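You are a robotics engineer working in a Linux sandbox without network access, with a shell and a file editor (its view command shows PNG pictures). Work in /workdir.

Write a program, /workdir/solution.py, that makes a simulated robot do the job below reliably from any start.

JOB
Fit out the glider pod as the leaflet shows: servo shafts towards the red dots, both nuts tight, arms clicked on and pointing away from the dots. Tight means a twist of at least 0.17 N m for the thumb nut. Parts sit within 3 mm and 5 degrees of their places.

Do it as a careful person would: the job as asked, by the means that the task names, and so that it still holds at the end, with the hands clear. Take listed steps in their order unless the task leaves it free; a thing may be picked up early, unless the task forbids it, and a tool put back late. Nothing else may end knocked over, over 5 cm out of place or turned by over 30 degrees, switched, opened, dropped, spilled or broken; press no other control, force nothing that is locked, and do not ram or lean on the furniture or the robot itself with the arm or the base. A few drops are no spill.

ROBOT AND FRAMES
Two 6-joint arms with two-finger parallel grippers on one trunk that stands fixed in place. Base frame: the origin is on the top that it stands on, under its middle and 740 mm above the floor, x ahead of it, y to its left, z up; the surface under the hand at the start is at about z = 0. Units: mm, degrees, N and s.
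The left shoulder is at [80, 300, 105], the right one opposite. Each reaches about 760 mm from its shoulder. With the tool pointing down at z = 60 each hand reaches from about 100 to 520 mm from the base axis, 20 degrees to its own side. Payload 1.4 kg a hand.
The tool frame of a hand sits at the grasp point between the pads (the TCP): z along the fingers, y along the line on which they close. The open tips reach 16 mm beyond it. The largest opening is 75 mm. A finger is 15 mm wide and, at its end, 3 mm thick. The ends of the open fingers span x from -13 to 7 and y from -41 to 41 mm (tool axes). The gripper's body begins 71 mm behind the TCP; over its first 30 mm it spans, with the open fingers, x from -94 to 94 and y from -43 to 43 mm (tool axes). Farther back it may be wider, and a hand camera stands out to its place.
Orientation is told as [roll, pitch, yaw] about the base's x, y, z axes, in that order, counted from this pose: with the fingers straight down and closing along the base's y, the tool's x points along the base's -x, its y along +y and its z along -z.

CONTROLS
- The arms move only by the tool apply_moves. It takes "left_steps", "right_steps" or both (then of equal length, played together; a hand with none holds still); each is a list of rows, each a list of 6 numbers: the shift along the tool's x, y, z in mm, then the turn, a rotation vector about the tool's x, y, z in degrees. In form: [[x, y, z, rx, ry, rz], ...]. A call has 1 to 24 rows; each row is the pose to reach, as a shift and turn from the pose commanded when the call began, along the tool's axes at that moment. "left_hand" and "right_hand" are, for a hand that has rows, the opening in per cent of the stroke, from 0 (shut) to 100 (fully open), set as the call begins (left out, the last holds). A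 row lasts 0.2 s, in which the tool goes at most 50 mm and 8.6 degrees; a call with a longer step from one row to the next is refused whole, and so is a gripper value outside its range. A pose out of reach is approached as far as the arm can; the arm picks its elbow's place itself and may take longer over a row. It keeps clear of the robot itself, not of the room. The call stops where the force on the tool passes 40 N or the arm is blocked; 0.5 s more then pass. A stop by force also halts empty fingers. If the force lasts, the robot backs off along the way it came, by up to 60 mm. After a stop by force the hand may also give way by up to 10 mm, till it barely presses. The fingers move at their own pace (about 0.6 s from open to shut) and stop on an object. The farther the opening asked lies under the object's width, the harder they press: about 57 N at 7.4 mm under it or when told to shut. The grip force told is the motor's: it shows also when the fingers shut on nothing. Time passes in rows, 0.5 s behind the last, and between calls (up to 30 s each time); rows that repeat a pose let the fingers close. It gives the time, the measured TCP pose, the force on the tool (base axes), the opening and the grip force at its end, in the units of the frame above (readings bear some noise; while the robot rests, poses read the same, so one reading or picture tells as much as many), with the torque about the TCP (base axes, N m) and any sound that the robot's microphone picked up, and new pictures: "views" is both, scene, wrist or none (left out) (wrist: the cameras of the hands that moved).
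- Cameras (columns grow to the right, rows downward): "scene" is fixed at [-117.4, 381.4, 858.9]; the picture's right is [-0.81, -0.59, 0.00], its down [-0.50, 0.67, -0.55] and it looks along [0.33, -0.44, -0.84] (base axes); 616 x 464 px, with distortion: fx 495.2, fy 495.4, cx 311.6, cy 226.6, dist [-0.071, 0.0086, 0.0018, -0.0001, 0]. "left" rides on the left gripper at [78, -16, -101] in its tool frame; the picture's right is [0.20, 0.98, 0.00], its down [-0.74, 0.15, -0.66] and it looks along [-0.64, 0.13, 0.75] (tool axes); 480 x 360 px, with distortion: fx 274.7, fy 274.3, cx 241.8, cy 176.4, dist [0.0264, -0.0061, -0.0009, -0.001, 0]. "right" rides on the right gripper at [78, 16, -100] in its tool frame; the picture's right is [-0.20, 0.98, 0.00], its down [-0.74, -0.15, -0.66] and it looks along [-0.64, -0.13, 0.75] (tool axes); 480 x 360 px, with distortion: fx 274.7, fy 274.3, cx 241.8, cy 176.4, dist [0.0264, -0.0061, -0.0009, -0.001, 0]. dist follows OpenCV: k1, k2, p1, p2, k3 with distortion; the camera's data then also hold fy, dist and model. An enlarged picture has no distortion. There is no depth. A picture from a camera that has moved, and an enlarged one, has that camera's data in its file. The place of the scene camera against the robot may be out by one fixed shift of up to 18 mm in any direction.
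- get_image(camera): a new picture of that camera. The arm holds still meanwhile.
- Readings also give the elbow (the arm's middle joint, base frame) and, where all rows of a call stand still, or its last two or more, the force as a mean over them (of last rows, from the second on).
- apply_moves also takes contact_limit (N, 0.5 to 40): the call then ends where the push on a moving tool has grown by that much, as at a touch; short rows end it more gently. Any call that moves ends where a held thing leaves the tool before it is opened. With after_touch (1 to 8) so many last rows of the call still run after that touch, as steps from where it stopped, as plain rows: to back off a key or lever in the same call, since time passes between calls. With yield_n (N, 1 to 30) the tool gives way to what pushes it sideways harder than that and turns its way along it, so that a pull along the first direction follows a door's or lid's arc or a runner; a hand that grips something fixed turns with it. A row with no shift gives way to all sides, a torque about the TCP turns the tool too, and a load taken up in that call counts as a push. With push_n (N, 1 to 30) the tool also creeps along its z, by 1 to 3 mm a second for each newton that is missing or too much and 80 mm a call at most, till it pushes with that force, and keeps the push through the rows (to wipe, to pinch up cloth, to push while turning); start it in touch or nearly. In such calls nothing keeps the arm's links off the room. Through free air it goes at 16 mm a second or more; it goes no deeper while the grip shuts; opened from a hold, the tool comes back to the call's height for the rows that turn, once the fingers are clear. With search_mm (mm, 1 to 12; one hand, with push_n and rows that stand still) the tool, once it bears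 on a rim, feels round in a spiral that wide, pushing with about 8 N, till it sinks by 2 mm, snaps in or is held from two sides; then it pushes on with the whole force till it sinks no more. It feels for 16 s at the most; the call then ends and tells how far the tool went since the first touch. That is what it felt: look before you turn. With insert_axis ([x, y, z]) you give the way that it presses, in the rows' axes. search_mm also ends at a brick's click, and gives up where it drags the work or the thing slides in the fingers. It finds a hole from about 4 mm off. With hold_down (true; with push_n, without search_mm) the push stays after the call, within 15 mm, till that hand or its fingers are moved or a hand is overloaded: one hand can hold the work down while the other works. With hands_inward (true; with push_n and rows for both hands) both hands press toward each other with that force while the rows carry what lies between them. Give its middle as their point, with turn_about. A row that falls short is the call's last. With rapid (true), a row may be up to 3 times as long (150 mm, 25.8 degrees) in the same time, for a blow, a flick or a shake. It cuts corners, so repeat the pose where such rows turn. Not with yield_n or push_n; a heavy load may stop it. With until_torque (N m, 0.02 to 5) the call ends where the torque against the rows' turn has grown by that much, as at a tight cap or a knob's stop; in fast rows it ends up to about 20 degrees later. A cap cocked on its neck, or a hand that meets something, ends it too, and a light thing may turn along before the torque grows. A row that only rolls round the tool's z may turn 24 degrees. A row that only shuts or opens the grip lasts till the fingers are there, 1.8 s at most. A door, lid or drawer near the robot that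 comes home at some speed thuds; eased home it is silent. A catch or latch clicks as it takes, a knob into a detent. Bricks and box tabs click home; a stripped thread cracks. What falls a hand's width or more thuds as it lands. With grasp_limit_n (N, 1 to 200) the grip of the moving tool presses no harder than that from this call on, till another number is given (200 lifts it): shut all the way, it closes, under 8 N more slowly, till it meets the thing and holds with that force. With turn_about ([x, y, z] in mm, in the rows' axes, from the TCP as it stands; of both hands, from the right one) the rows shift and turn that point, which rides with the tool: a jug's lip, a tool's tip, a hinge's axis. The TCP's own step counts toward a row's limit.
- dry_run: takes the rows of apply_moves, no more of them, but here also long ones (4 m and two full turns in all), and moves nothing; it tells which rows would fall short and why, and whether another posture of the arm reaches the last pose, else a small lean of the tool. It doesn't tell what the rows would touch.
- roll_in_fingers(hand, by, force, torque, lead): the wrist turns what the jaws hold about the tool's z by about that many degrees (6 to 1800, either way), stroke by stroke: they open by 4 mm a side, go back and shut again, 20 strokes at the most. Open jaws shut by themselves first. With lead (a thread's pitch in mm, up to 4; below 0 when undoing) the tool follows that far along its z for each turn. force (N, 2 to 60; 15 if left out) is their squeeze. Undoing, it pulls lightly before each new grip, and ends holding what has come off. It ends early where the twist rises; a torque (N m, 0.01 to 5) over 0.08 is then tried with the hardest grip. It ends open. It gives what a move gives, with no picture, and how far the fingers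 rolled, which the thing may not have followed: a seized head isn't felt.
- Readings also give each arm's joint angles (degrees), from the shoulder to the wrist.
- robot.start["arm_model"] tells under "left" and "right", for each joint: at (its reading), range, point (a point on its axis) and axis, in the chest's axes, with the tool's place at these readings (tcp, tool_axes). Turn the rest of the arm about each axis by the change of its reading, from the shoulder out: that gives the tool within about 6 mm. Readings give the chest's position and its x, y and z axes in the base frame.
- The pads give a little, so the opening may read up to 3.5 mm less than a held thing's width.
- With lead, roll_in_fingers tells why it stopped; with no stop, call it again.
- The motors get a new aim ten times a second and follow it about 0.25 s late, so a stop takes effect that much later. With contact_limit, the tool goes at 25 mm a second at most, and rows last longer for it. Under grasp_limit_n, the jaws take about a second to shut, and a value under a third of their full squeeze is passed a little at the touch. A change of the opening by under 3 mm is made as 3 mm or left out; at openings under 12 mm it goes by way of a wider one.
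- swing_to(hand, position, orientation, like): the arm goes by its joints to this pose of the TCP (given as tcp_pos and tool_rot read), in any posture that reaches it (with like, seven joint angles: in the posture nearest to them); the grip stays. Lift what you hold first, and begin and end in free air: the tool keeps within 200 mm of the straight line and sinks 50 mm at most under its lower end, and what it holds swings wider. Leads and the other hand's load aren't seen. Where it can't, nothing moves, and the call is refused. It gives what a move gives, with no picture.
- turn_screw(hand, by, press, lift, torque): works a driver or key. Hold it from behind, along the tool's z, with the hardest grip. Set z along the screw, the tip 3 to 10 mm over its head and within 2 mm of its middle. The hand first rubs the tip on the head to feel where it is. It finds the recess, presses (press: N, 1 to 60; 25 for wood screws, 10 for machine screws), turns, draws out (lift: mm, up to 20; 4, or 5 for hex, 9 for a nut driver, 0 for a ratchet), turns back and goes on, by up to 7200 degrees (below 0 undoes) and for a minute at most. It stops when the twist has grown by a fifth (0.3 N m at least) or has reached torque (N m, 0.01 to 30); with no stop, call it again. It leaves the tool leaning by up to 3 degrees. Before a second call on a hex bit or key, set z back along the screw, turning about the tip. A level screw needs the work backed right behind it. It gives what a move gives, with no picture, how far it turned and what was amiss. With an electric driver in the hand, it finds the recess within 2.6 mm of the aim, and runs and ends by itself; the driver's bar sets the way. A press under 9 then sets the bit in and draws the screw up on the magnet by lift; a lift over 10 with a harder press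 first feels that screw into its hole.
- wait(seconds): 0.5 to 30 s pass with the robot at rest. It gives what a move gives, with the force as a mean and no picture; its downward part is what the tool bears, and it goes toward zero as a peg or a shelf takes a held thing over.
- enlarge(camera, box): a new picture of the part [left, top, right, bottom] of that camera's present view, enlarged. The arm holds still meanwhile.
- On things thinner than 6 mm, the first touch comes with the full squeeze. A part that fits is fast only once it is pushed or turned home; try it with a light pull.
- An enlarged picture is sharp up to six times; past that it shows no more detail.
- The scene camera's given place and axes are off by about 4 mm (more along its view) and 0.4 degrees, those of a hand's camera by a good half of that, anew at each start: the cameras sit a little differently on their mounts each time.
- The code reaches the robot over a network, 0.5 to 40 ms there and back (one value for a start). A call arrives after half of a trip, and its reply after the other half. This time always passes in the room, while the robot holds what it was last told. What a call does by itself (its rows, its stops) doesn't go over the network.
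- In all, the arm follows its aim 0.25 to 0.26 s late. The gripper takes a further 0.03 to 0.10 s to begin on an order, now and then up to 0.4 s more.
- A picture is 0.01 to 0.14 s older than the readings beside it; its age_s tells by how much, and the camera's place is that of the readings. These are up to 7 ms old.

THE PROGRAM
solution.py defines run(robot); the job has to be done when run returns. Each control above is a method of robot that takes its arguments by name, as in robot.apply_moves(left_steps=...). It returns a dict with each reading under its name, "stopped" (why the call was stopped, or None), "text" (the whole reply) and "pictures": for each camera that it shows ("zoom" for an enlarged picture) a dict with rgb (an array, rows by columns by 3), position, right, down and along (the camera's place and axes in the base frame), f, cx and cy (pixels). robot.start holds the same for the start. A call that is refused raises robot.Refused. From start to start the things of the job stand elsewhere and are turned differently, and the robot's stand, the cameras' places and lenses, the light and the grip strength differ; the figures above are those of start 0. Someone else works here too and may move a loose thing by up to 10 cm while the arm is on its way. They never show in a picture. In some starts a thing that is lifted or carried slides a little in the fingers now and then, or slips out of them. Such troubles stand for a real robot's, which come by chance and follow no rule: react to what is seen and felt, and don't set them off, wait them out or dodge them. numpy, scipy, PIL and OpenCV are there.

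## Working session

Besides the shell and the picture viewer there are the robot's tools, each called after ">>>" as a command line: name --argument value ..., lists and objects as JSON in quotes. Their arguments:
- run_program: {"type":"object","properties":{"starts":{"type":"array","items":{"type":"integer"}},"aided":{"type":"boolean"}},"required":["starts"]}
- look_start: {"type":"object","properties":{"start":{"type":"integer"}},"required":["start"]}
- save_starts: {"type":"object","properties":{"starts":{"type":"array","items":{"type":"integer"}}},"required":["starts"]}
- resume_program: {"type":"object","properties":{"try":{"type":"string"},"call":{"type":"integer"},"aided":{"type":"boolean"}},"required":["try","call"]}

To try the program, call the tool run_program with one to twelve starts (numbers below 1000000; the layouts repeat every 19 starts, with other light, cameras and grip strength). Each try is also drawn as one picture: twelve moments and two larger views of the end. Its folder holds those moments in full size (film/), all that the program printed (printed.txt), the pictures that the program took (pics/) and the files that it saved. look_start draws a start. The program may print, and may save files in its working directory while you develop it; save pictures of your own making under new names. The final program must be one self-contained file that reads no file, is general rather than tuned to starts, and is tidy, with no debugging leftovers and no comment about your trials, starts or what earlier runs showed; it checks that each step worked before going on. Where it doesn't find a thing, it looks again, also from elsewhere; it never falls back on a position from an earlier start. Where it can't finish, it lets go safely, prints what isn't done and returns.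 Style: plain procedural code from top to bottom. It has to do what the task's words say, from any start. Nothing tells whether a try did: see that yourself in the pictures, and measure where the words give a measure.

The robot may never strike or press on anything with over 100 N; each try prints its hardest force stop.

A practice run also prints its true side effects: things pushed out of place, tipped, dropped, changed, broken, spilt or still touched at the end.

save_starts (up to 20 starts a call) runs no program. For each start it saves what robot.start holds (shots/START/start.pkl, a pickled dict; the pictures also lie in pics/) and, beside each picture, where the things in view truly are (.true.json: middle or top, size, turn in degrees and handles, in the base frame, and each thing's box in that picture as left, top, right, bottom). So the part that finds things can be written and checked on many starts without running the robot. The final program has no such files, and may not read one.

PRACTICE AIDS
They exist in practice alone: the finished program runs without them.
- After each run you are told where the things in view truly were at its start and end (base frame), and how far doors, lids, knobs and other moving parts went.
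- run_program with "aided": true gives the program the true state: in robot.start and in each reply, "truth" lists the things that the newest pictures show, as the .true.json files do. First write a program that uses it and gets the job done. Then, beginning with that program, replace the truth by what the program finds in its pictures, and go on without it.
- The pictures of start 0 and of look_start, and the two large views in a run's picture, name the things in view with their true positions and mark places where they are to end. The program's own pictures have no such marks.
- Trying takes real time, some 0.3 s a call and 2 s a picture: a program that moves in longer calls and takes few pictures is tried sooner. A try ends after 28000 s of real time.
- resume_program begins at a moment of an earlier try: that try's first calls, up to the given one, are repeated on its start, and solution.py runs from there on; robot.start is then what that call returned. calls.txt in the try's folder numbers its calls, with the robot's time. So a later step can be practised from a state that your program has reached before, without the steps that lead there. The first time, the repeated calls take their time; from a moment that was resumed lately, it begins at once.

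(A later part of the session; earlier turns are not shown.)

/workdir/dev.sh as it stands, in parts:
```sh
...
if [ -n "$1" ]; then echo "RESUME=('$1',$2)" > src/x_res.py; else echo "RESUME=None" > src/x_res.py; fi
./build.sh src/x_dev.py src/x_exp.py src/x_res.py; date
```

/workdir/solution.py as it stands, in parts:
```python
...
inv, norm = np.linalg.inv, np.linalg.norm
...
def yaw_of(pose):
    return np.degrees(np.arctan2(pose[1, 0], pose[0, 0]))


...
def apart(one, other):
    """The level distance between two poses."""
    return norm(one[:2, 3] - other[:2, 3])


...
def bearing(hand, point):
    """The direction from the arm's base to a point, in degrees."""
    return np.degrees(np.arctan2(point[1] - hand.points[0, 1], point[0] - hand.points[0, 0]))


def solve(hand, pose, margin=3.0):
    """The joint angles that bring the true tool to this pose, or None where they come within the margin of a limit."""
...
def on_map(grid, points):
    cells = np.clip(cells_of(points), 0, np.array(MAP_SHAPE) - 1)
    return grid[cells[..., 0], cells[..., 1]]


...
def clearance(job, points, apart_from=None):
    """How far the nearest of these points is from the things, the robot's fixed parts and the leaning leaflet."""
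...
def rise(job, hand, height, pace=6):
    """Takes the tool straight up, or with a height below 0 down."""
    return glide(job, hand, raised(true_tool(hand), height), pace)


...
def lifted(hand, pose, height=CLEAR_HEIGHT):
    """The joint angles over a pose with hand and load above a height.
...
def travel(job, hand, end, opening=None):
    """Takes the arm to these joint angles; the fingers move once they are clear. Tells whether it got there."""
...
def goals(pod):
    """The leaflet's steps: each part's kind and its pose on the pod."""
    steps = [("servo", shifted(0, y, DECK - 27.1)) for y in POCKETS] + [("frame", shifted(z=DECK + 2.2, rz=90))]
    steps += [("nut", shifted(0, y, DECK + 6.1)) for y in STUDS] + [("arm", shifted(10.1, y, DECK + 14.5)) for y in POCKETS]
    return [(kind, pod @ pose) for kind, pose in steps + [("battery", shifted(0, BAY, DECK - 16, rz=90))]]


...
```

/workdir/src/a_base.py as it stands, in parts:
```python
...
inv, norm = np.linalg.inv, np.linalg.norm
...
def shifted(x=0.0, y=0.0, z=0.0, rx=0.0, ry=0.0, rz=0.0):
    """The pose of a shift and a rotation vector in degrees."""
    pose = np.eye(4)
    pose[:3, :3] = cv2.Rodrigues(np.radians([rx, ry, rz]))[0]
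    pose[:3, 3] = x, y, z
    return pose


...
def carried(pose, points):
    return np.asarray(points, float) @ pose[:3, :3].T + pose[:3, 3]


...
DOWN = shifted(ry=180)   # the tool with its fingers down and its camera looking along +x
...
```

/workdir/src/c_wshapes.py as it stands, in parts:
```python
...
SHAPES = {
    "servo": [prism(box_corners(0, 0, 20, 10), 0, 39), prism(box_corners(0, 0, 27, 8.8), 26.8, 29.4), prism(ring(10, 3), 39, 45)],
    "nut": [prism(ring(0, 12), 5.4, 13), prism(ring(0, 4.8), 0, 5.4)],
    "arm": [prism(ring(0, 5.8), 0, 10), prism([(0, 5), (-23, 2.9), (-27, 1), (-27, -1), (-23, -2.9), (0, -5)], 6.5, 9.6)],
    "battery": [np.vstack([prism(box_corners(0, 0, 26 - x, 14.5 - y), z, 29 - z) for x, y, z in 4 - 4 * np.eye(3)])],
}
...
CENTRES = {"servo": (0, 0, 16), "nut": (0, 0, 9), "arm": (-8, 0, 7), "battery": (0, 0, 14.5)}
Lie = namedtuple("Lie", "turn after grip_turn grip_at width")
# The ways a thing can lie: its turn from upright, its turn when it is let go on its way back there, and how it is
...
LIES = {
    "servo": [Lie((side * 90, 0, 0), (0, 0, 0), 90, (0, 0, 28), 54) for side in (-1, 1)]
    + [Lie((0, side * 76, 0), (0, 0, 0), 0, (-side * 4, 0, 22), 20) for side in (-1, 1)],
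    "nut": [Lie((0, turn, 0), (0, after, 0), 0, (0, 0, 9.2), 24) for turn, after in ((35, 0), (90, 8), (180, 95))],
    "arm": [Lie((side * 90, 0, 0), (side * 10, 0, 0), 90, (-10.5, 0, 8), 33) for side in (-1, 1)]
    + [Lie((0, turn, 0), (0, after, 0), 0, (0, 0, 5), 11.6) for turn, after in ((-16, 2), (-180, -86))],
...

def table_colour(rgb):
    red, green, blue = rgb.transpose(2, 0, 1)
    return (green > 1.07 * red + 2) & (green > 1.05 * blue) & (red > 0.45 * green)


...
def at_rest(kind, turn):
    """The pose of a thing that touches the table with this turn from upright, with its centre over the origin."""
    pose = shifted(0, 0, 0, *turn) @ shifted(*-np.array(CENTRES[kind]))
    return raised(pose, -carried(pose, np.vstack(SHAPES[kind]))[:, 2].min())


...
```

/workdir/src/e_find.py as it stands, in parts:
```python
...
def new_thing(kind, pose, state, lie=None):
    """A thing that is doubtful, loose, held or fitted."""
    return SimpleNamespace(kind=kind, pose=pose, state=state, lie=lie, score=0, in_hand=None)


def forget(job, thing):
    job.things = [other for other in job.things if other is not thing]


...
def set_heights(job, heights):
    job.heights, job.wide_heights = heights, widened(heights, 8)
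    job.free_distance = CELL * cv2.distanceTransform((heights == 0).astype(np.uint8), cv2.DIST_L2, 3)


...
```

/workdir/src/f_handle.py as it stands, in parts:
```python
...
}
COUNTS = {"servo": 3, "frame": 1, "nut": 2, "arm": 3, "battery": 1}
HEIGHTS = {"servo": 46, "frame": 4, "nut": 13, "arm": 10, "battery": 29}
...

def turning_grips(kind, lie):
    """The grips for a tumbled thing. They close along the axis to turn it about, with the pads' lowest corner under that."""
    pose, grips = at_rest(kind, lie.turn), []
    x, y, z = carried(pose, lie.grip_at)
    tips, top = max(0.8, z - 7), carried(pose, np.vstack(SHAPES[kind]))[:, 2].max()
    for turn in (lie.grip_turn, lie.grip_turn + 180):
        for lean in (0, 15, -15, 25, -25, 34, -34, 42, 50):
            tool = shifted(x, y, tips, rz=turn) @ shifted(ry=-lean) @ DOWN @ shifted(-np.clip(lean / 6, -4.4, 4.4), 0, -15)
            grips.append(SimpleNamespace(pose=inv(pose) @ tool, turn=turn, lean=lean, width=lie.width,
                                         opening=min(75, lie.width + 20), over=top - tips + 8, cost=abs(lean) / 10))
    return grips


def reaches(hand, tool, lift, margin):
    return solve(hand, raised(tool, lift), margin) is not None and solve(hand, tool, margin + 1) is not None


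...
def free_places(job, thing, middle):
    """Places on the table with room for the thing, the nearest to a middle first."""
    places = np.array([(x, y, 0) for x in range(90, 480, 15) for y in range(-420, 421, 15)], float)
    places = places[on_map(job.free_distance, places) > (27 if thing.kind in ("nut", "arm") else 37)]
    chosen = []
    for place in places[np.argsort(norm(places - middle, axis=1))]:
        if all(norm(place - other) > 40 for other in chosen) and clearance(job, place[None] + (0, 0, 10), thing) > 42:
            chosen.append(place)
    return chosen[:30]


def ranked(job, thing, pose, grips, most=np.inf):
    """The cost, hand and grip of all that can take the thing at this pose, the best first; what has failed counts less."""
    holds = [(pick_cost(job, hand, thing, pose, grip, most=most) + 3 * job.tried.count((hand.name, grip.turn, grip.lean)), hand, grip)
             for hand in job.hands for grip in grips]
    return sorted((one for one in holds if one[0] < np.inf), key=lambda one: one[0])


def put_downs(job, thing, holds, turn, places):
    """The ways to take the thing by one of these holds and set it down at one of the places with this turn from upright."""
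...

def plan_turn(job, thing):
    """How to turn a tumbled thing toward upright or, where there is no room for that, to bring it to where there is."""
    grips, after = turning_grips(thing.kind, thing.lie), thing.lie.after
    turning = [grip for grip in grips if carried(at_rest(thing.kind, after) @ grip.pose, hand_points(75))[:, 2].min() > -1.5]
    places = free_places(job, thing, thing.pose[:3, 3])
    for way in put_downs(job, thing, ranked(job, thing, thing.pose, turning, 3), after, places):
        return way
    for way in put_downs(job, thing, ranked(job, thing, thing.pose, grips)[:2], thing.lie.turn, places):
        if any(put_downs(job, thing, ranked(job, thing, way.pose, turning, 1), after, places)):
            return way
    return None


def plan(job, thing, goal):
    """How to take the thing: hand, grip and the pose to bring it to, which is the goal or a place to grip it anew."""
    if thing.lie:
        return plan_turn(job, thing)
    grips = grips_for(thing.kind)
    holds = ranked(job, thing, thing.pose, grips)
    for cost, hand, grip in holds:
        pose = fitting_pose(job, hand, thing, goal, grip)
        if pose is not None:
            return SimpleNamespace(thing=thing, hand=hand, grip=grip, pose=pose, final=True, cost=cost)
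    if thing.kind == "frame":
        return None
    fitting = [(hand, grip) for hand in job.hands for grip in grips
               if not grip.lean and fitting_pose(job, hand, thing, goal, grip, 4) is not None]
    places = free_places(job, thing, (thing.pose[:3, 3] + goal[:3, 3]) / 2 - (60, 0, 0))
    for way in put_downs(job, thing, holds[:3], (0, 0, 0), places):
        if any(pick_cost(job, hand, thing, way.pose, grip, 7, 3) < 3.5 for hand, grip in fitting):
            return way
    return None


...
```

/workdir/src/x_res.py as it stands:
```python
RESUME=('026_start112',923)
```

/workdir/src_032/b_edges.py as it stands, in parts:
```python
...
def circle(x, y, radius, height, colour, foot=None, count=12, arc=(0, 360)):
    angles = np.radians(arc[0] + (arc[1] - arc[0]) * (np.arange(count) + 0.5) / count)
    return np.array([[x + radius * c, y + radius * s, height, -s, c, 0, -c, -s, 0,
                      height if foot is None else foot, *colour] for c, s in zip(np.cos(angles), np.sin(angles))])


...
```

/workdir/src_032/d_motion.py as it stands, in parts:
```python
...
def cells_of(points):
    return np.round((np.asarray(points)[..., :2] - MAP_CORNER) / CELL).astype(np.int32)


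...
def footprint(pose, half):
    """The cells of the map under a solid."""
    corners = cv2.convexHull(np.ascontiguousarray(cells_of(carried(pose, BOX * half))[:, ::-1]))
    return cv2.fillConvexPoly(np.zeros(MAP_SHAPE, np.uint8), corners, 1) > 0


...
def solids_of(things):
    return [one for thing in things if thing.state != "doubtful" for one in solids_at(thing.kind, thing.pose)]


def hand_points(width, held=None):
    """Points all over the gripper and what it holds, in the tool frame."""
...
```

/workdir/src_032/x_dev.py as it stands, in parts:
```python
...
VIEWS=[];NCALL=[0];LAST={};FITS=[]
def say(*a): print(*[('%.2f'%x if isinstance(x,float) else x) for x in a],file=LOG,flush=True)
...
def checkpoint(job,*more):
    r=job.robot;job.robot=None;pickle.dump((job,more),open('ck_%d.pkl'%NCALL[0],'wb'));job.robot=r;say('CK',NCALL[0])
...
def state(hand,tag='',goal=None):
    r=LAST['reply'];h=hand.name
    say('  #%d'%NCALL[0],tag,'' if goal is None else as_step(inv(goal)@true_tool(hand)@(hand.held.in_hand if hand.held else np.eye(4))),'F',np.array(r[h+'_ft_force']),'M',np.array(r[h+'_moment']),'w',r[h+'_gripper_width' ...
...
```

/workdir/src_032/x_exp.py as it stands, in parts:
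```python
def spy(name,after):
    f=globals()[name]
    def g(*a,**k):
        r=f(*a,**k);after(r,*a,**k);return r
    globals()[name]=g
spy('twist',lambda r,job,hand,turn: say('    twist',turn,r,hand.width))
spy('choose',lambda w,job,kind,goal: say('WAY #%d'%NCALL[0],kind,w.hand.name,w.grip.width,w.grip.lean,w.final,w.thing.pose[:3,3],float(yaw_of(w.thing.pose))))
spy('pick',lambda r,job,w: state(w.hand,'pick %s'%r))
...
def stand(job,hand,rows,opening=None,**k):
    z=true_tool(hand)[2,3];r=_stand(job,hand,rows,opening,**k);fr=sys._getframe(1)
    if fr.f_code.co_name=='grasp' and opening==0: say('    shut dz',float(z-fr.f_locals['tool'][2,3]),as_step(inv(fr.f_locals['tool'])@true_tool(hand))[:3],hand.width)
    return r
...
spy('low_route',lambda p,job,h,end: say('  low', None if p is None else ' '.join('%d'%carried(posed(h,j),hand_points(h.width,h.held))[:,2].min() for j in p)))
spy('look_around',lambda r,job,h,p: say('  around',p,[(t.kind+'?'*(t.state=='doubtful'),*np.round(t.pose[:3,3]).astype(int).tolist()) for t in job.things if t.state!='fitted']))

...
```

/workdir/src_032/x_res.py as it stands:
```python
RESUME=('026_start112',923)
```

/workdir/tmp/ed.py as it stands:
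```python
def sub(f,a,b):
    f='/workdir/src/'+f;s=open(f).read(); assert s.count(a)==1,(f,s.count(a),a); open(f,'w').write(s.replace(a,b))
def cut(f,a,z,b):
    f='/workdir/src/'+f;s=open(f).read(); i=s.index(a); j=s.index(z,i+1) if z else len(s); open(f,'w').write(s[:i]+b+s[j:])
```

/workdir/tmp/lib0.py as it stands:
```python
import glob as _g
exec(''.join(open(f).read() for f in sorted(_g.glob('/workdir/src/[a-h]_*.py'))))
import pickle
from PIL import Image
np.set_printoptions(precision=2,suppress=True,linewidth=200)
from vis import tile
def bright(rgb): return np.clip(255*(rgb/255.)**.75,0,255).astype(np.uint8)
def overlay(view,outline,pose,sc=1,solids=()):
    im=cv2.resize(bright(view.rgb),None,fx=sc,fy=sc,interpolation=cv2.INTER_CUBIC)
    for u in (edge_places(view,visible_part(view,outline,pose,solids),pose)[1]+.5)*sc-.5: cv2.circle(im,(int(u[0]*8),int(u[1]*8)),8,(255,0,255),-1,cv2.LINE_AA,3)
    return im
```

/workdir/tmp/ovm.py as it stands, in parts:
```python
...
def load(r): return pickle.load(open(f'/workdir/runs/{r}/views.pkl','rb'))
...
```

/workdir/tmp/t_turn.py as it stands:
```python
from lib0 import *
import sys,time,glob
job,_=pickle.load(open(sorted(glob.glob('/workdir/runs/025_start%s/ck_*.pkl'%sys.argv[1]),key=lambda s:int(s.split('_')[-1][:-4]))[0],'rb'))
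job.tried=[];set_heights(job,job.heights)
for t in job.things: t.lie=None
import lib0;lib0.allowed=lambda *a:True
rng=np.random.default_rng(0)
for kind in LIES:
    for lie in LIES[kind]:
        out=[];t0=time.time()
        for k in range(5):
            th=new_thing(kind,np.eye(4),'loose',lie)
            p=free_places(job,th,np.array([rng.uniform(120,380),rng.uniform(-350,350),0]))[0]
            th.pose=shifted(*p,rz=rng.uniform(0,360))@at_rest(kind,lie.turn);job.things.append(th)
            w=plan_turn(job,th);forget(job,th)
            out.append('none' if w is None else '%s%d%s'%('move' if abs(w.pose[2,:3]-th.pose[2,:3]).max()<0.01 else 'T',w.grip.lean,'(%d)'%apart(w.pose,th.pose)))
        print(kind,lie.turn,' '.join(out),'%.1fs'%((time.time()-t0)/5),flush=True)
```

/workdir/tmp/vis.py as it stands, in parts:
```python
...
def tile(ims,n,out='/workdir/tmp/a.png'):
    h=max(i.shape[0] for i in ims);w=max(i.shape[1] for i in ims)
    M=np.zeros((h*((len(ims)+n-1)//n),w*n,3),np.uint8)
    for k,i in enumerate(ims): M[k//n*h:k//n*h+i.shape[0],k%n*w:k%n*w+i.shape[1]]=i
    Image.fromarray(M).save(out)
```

```bash
cd /workdir/tmp; cat > t_turn3.py <<'E'
from lib0 import *
import sys,time,glob,lib0
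lib0.allowed=lambda *a:True
ims=[]
for s in (140,112,146):
    job,_=pickle.load(open(sorted(glob.glob('/workdir/runs/025_start%s/ck_*.pkl'%s),key=lambda s:int(s.split('_')[-1][:-4]))[0],'rb'))
    job.tried=[];set_heights(job,job.heights)
    im=np.dstack([255-np.clip(job.heights*3,0,255)]*3).astype(np.uint8);im[(job.heights>0)&(job.heights<10)]=(200,200,255)
    for p,h in solids_of(job.things): im[footprint(p,h)]=(255,160,0)
    im=cv2.resize(im,None,fx=3,fy=3,interpolation=cv2.INTER_NEAREST)
    rng=np.random.default_rng(0)
    for kind in ('servo','arm'):
        lie=LIES[kind][0]
        for k in range(8):
            th=new_thing(kind,np.eye(4),'loose',lie)
            p=free_places(job,th,np.array([rng.uniform(120,380),rng.uniform(-350,350),0]))[0]
            th.pose=shifted(*p,rz=rng.uniform(0,360))@at_rest(kind,lie.turn);job.things.append(th)
            w=plan_turn(job,th);n=len(ranked(job,th,th.pose,turning_grips(kind,lie)));pl=free_places(job,th,p);forget(job,th)
            if w is None: print(s,kind,p,'holds',n,'places',len(pl))
            u=cells_of(p)[::-1]*3;cv2.circle(im,tuple(map(int,u)),6,(255,0,0) if w is None else (0,160,0),2)
        for q in pl: cv2.circle(im,tuple(map(int,cells_of(q)[::-1]*3)),2,(0,0,255),-1)
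    ims.append(im[:480,100:860])
tile(ims,2)
E
OMP_NUM_THREADS=1 python t_turn3.py
```

```text
140 servo [ 210. -180.    0.] holds 0 places 30
140 servo [135. 210.   0.] holds 3 places 30
112 servo [165. 285.   0.] holds 0 places 30
112 servo [360. 180.   0.] holds 4 places 30
112 servo [360. 225.   0.] holds 13 places 30
112 servo [165. 285.   0.] holds 0 places 30
112 servo [  90. -120.    0.] holds 0 places 30
112 servo [165. 285.   0.] holds 0 places 30
112 arm [375. 135.   0.] holds 3 places 30
112 arm [180. 285.   0.] holds 1 places 30
146 servo [ 210. -135.    0.] holds 0 places 30
146 servo [135. 210.   0.] holds 3 places 30
146 servo [180. 165.   0.] holds 0 places 30
```

View /workdir/tmp/a.png

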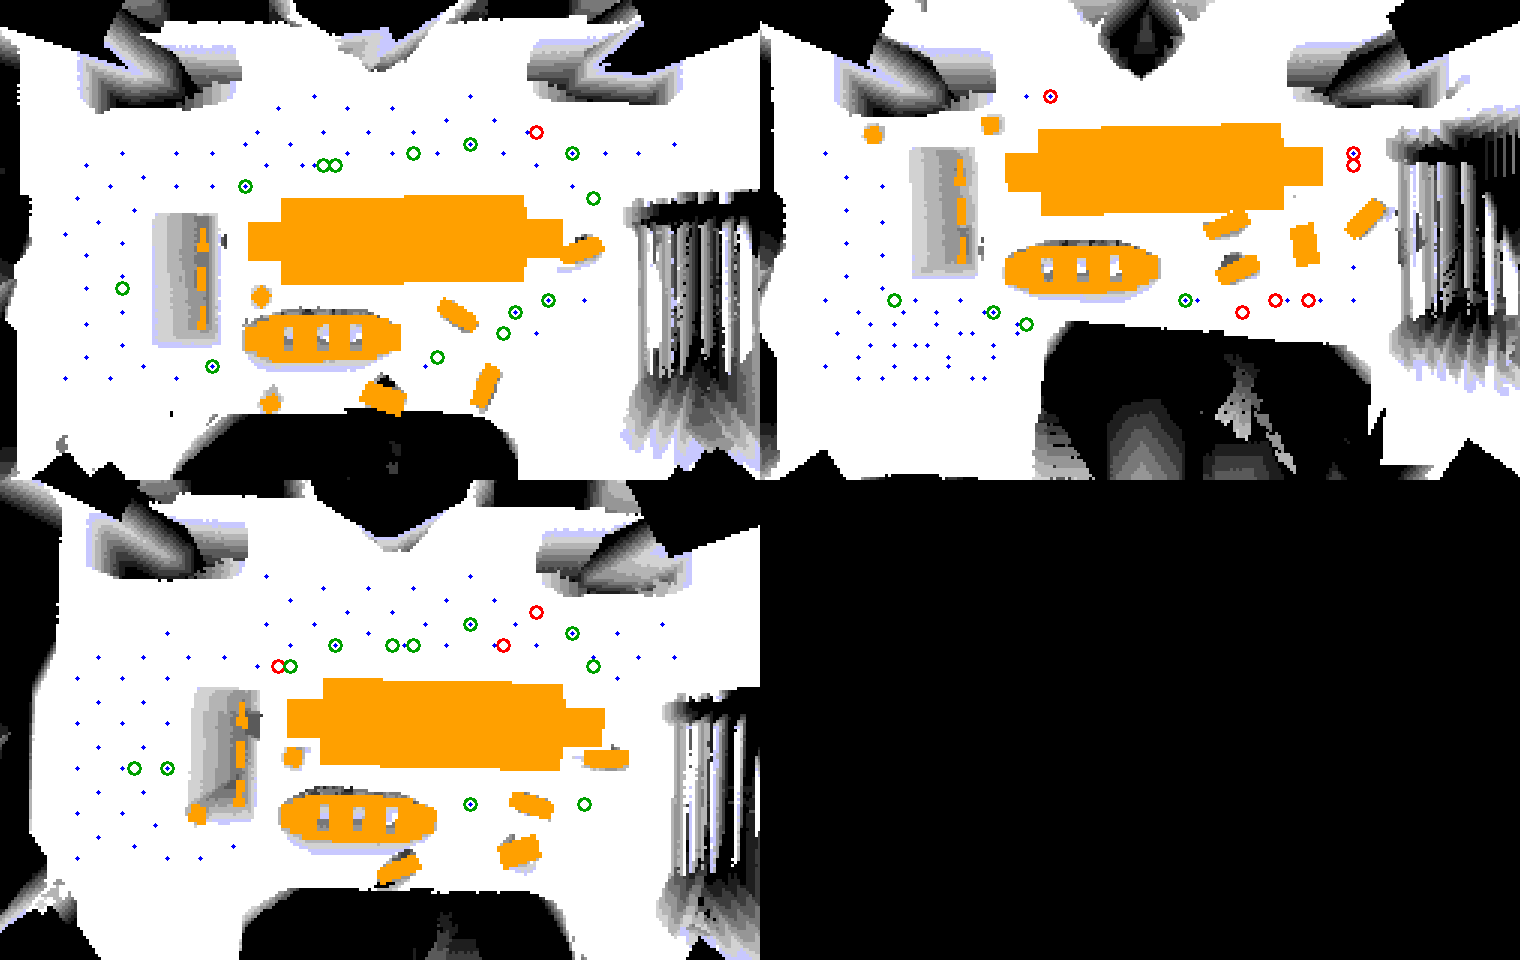

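```bash
cd /workdir && python - <<'E'
import sys;sys.path.insert(0,'tmp')
from ed import *
f='c_wshapes.py'
cut(f,'Lie = namedtuple','def table_colour','''Lie = namedtuple("Lie", "turn after")
# The ways a thing can lie: its turn from upright, and its turn when it is next let go on its way back there.
LIES = {
    "servo": [Lie(side * np.array(turn), side * np.array(after)) for side in (-1, 1)
              for turn, after in (((90, 0, 0), (10, 0, 0)), ((0, 76, 0), (0, 6, 0)))],
    "nut": [Lie((0, 35, 0), (0, 0, 0)), Lie((0, 90, 0), (0, 10, 0)), Lie((0, 180, 0), (0, 95, 0))],
    "arm": [Lie((90, 0, 0), (12, 0, 0)), Lie((-90, 0, 0), (-12, 0, 0)), Lie((0, -16, 0), (0, 2, 0)), Lie((0, -180, 0), (0, -86, 0))],
    "battery": [Lie((90, 0, 0), (15, 0, 0)), Lie((180, 0, 0), (105, 0, 0)), Lie((0, 90, 0), (0, 15, 0))],
}


''')
f='f_handle.py'
sub(f,'COUNTS = {','''# For a tumbled thing's x, y and z axes: the point between pads that close along it, and its width there.
PINCHES = {
    "servo": [((0, 0, 28), 54), ((0, 0, 22), 20), ((-3, 0, 19.5), 39)],
    "nut": [((0, 0, 9.2), 24), ((0, 0, 9.2), 24), ((0, 0, 6.5), 13)],
    "arm": [((-10.5, 0, 8), 33), ((0, 0, 5), 11.6), ((0, 0, 5), 10)],
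    "battery": [((0, 0, 14.5), 52), ((0, 0, 14.5), 29), ((0, 0, 14.5), 29)],
}
COUNTS = {''')
cut(f,'def turning_grips','def reaches','''def tumbled_grips(kind, lie):
    """The grips that close along a level axis of a tumbled thing, with the pads' lowest corner under it."""
    pose, grips = at_rest(kind, lie.turn), []
    top = carried(pose, np.vstack(SHAPES[kind]))[:, 2].max()
    for axis, (point, width) in zip(pose[:3, :3].T, PINCHES[kind]):
        x, y, z = carried(pose, point)
        tips, heading = max(0.8, z - 7), round(np.degrees(np.arctan2(axis[1], axis[0])))
        for turn in (heading - 90, heading + 90) if abs(axis[2]) < 0.1 else ():
            for lean in (0, 15, -15, 25, -25, 34, -34, 42, 50):
                tool = shifted(x, y, tips, rz=turn) @ shifted(ry=-lean) @ DOWN @ shifted(-np.clip(lean / 6, -4.4, 4.4), 0, -15)
                grips.append(SimpleNamespace(pose=inv(pose) @ tool, turn=turn, lean=lean, width=width,
                                             opening=min(75, width + 18), over=top - tips + 8, cost=abs(lean) / 10))
    return grips


''')
cut(f,'def plan_turn','def plan(','''def plan_turn(job, thing):
    """How to turn a tumbled thing toward upright; failing that, how to bring it where there is room, or the other hand gets it."""
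    grips, after = tumbled_grips(thing.kind, thing.lie), thing.lie.after
    turning = [grip for grip in grips if carried(at_rest(thing.kind, after) @ grip.pose, hand_points(75))[:, 2].min() > -1.5]
    places, passing = free_places(job, thing, thing.pose[:3, 3]), None
    for way in put_downs(job, thing, ranked(job, thing, thing.pose, turning, 3), after, places):
        return way
    holds = ranked(job, thing, thing.pose, grips)
    holds = [next(one for one in holds if one[1] is hand) for hand in job.hands if any(one[1] is hand for one in holds)]
    for way in put_downs(job, thing, holds, thing.lie.turn, places):
        if any(put_downs(job, thing, ranked(job, thing, way.pose, turning, 1.5), after, places)):
            return way
        if not passing and len(holds) == 1 and any(hand is not way.hand for _, hand, _ in ranked(job, thing, way.pose, grips, 1.5)):
            passing = way
    return passing


''')
sub(f,"    return chosen[:30]","    return chosen")
sub(f,"(thing.pose[:3, 3] + goal[:3, 3]) / 2 - (60, 0, 0))","(thing.pose[:3, 3] + goal[:3, 3]) / 2 - (60, 0, 0))[:30]")
E
cd tmp; sed -i 's/turning_grips/tumbled_grips/' t_turn*.py;  OMP_NUM_THREADS=1 python t_turn.py 140 & OMP_NUM_THREADS=1 python t_turn.py 112 > o2.txt; wait; cat o2.txt
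```

```text
servo [-90   0   0] move15(36) move-15(182) move0(105) move0(59) move0(17) 1.4s
servo [  0 -76   0] move0(8) T-15(15) T34(127) T-15(16) T-15(16) 0.7s
servo [90  0  0] move0(15) move25(81) move0(122) move0(9) move0(82) 1.2s
servo [ 0 76  0] T34(16) T-25(47) move0(31) move42(15) move0(10) 0.9s
nut (0, 35, 0) T0(5) T15(5) T0(48) T0(5) move0(47) 0.8s
nut (0, 90, 0) move0(8) move25(99) move0(54) T-34(6) move0(45) 1.3s
nut (0, 180, 0) move0(275) move0(60) move-15(87) move0(94) move0(181) 2.8s
arm (90, 0, 0) move0(8) move0(8) T50(48) move15(93) move34(43) 0.8s
arm (-90, 0, 0) move0(32) move15(9) move0(80) move0(11) move15(135) 0.9s
arm (0, -16, 0) T15(5) move15(13) T34(6) none T-15(14) 0.6s
arm (0, -180, 0) move0(40) move25(61) move0(86) move0(12) move0(55) 1.9s
battery (90, 0, 0) move15(40) move25(85) move25(21) move0(55) move0(14) 1.0s
battery (180, 0, 0) move25(0) move0(76) move25(120) move25(0) T-25(32) 0.9s
battery (0, 90, 0) move0(16) T42(112) T42(55) T34(255) T34(83) 0.6s
servo [-90   0   0] move15(52) none move25(412) move25(418) move0(12) 1.3s
servo [  0 -76   0] move0(168) T-25(17) move15(163) T34(1) move25(42) 0.7s
servo [90  0  0] move15(40) move0(249) move0(424) move0(247) move25(43) 0.7s
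servo [ 0 76  0] T34(5) move0(148) move0(153) move0(19) move15(11) 0.8s
nut (0, 35, 0) T0(5) T15(5) move0(165) none move0(164) 1.4s
nut (0, 90, 0) move25(263) move25(212) move15(256) move15(420) T-34(7) 1.1s
nut (0, 180, 0) move15(511) move0(504) none move25(360) move0(483) 1.5s
arm (90, 0, 0) move0(333) move0(395) none move0(333) none 1.1s
arm (-90, 0, 0) move0(235) move0(17) move0(40) move25(212) move15(254) 0.8s
arm (0, -16, 0) move0(16) move34(51) T15(3) none move-15(13) 0.6s
arm (0, -180, 0) move0(0) move0(170) move0(135) move15(299) move0(489) 1.1s
battery (90, 0, 0) move25(6) move0(247) move25(10) move25(440) move15(514) 1.0s
battery (180, 0, 0) T-25(14) move34(346) move0(414) move0(0) T-25(14) 0.6s
battery (0, 90, 0) move0(16) move0(257) move0(159) move0(293) move0(278) 0.9s
```

```bash
cd /workdir && cat > src/x_drop2.py <<'E'

# experiment: every part (but the frame) is dropped once on the table instead of being installed
DROPPED=[];_install2=install
def tr(kind,p):
    ts=[t for t in LAST.get('truth',[]) if kind in t['name'] and (kind!='servo' or 'arm' not in t['name']) and 'holder' not in t['name']]
    if ts:
        t=min(ts,key=lambda t:norm(np.array(t['centre'][:2])-p[:2]));return (t['centre'],t['yaw'],t['tilt'])
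def install(job,way):
    hand,thing=way.hand,way.thing;kind=thing.kind
    if kind=='frame' or any(apart(p,way.pose)<5 and k==kind for k,p in DROPPED): return _install2(job,way)
    DROPPED.append((kind,way.pose));rng=np.random.default_rng(int(abs(job.pod.pose[0,3])*1000)+len(DROPPED))
    az=rng.uniform(0,2*np.pi) if kind in('arm','nut') else 0;tilt=rng.uniform(30,60)*rng.choice([-1,1]);end=None
    for place in [p for p in free_places(job,thing,way.origin[:3,3]*(1,1,0)) if on_map(job.free_distance,p)>45 and clearance(job,p[None]+(0,0,10),thing)>55]:
        for roll in (0,45,-45,90,-90):
            for sg in (1,-1):
                pose=shifted(*place[:2],42,rz=bearing(hand,place)+roll-yaw_of(way.grip.pose@DOWN))@shifted(rx=sg*tilt*np.cos(az),ry=sg*tilt*np.sin(az))
                tool=pose@inv(thing.in_hand);pts=carried(tool,hand_points(75,thing))
                if end is None and pts[:,2].min()>8 and clearance(job,pts)>12 and lifted(hand,tool) is not None: end=solve(hand,tool,2)
        if end is not None: break
    if end is None: say('noplace',kind);return _install2(job,way)
    travel(job,hand,end);stand(job,hand,3,way.grip.width+20);p=thing.pose;hand.held=None;rise(job,hand,30);stand(job,hand,1,0);hand.held=thing;thing.pose=p
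    say('DROP #%d'%NCALL[0],kind,place);return False
spy('examine',lambda r,job,h,kind,p: say('  EXAM #%d v%d'%(NCALL[0],len(VIEWS)-1),kind,p,LAST.get('lie'),'true',tr(kind,p)))
_fit_part2=fit_part
def fit_part(job,kind,goal):
    try: return _fit_part2(job,kind,goal)
    except Unfinished as e:
        say('FAILED',kind,e)
        if kind in('nut','frame'): LAST['bad']=1
tighten_again=lambda job,way: True
def fit_out(job):
    for kind,goal in goals(job.pod.pose): fit_part(job,kind,goal)
E
cat >> src/x_exp.py <<'E'
def lie_text(one): return '%s sh %.2f at %s'%('up' if one.lie is None else tuple(int(x) for x in one.lie.turn),one.share,one.pose[:3,3].round())
_lie_at=lie_at
def lie_at(views,kind,point):
    one=_lie_at(views,kind,point);LAST['lie']=lie_text(one);say('    lie',sys._getframe(1).f_code.co_name,len(views),kind,LAST['lie']);return one
_find_tumbled=find_tumbled
def find_tumbled(view,thing):
    p=thing.pose;r=_find_tumbled(view,thing);say('    tumbled v%d'%view.index,r,thing.pose[:3,3]-p[:3,3]);return r
spy('put_down',lambda r,job,w,p: state(w.hand,'put %s at %s'%(r,p[:3,3].round())))
E
python - <<'E'
import sys;sys.path.insert(0,'tmp')
from ed import *
f='x_exp.py'
sub(f,"w.thing.pose[:3,3],float(yaw_of(w.thing.pose))))","w.thing.pose[:3,3],float(yaw_of(w.thing.pose)),'' if not w.thing.lie else 'TURN' if abs(w.pose[2,:3]-w.thing.pose[2,:3]).max()>0.01 else 'MOVE'))")
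sub(f,"spy('look_around',lambda r,job,h,p: say('  around',p,[(t.kind+'?'*(t.state=='doubtful'),*np.round(t.pose[:3,3]).astype(int).tolist()) for t in job.things if t.state!='fitted']))",
"spy('look_around',lambda r,job,h,p: (say('  around',[(t.kind+'?'*(t.state=='doubtful')+'~'*bool(t.lie),*np.round(t.pose[:3,3]).astype(int).tolist()) for t in job.things if t.state!='fitted']),checkpoint(job)))")
E
echo "RESUME=None" > src/x_res.py; ./build.sh src/x_dev.py src/x_exp.py src/x_res.py src/x_drop2.py; python -m pyflakes solution.py 2>/dev/null | head
```

```text
1870 solution.py
```

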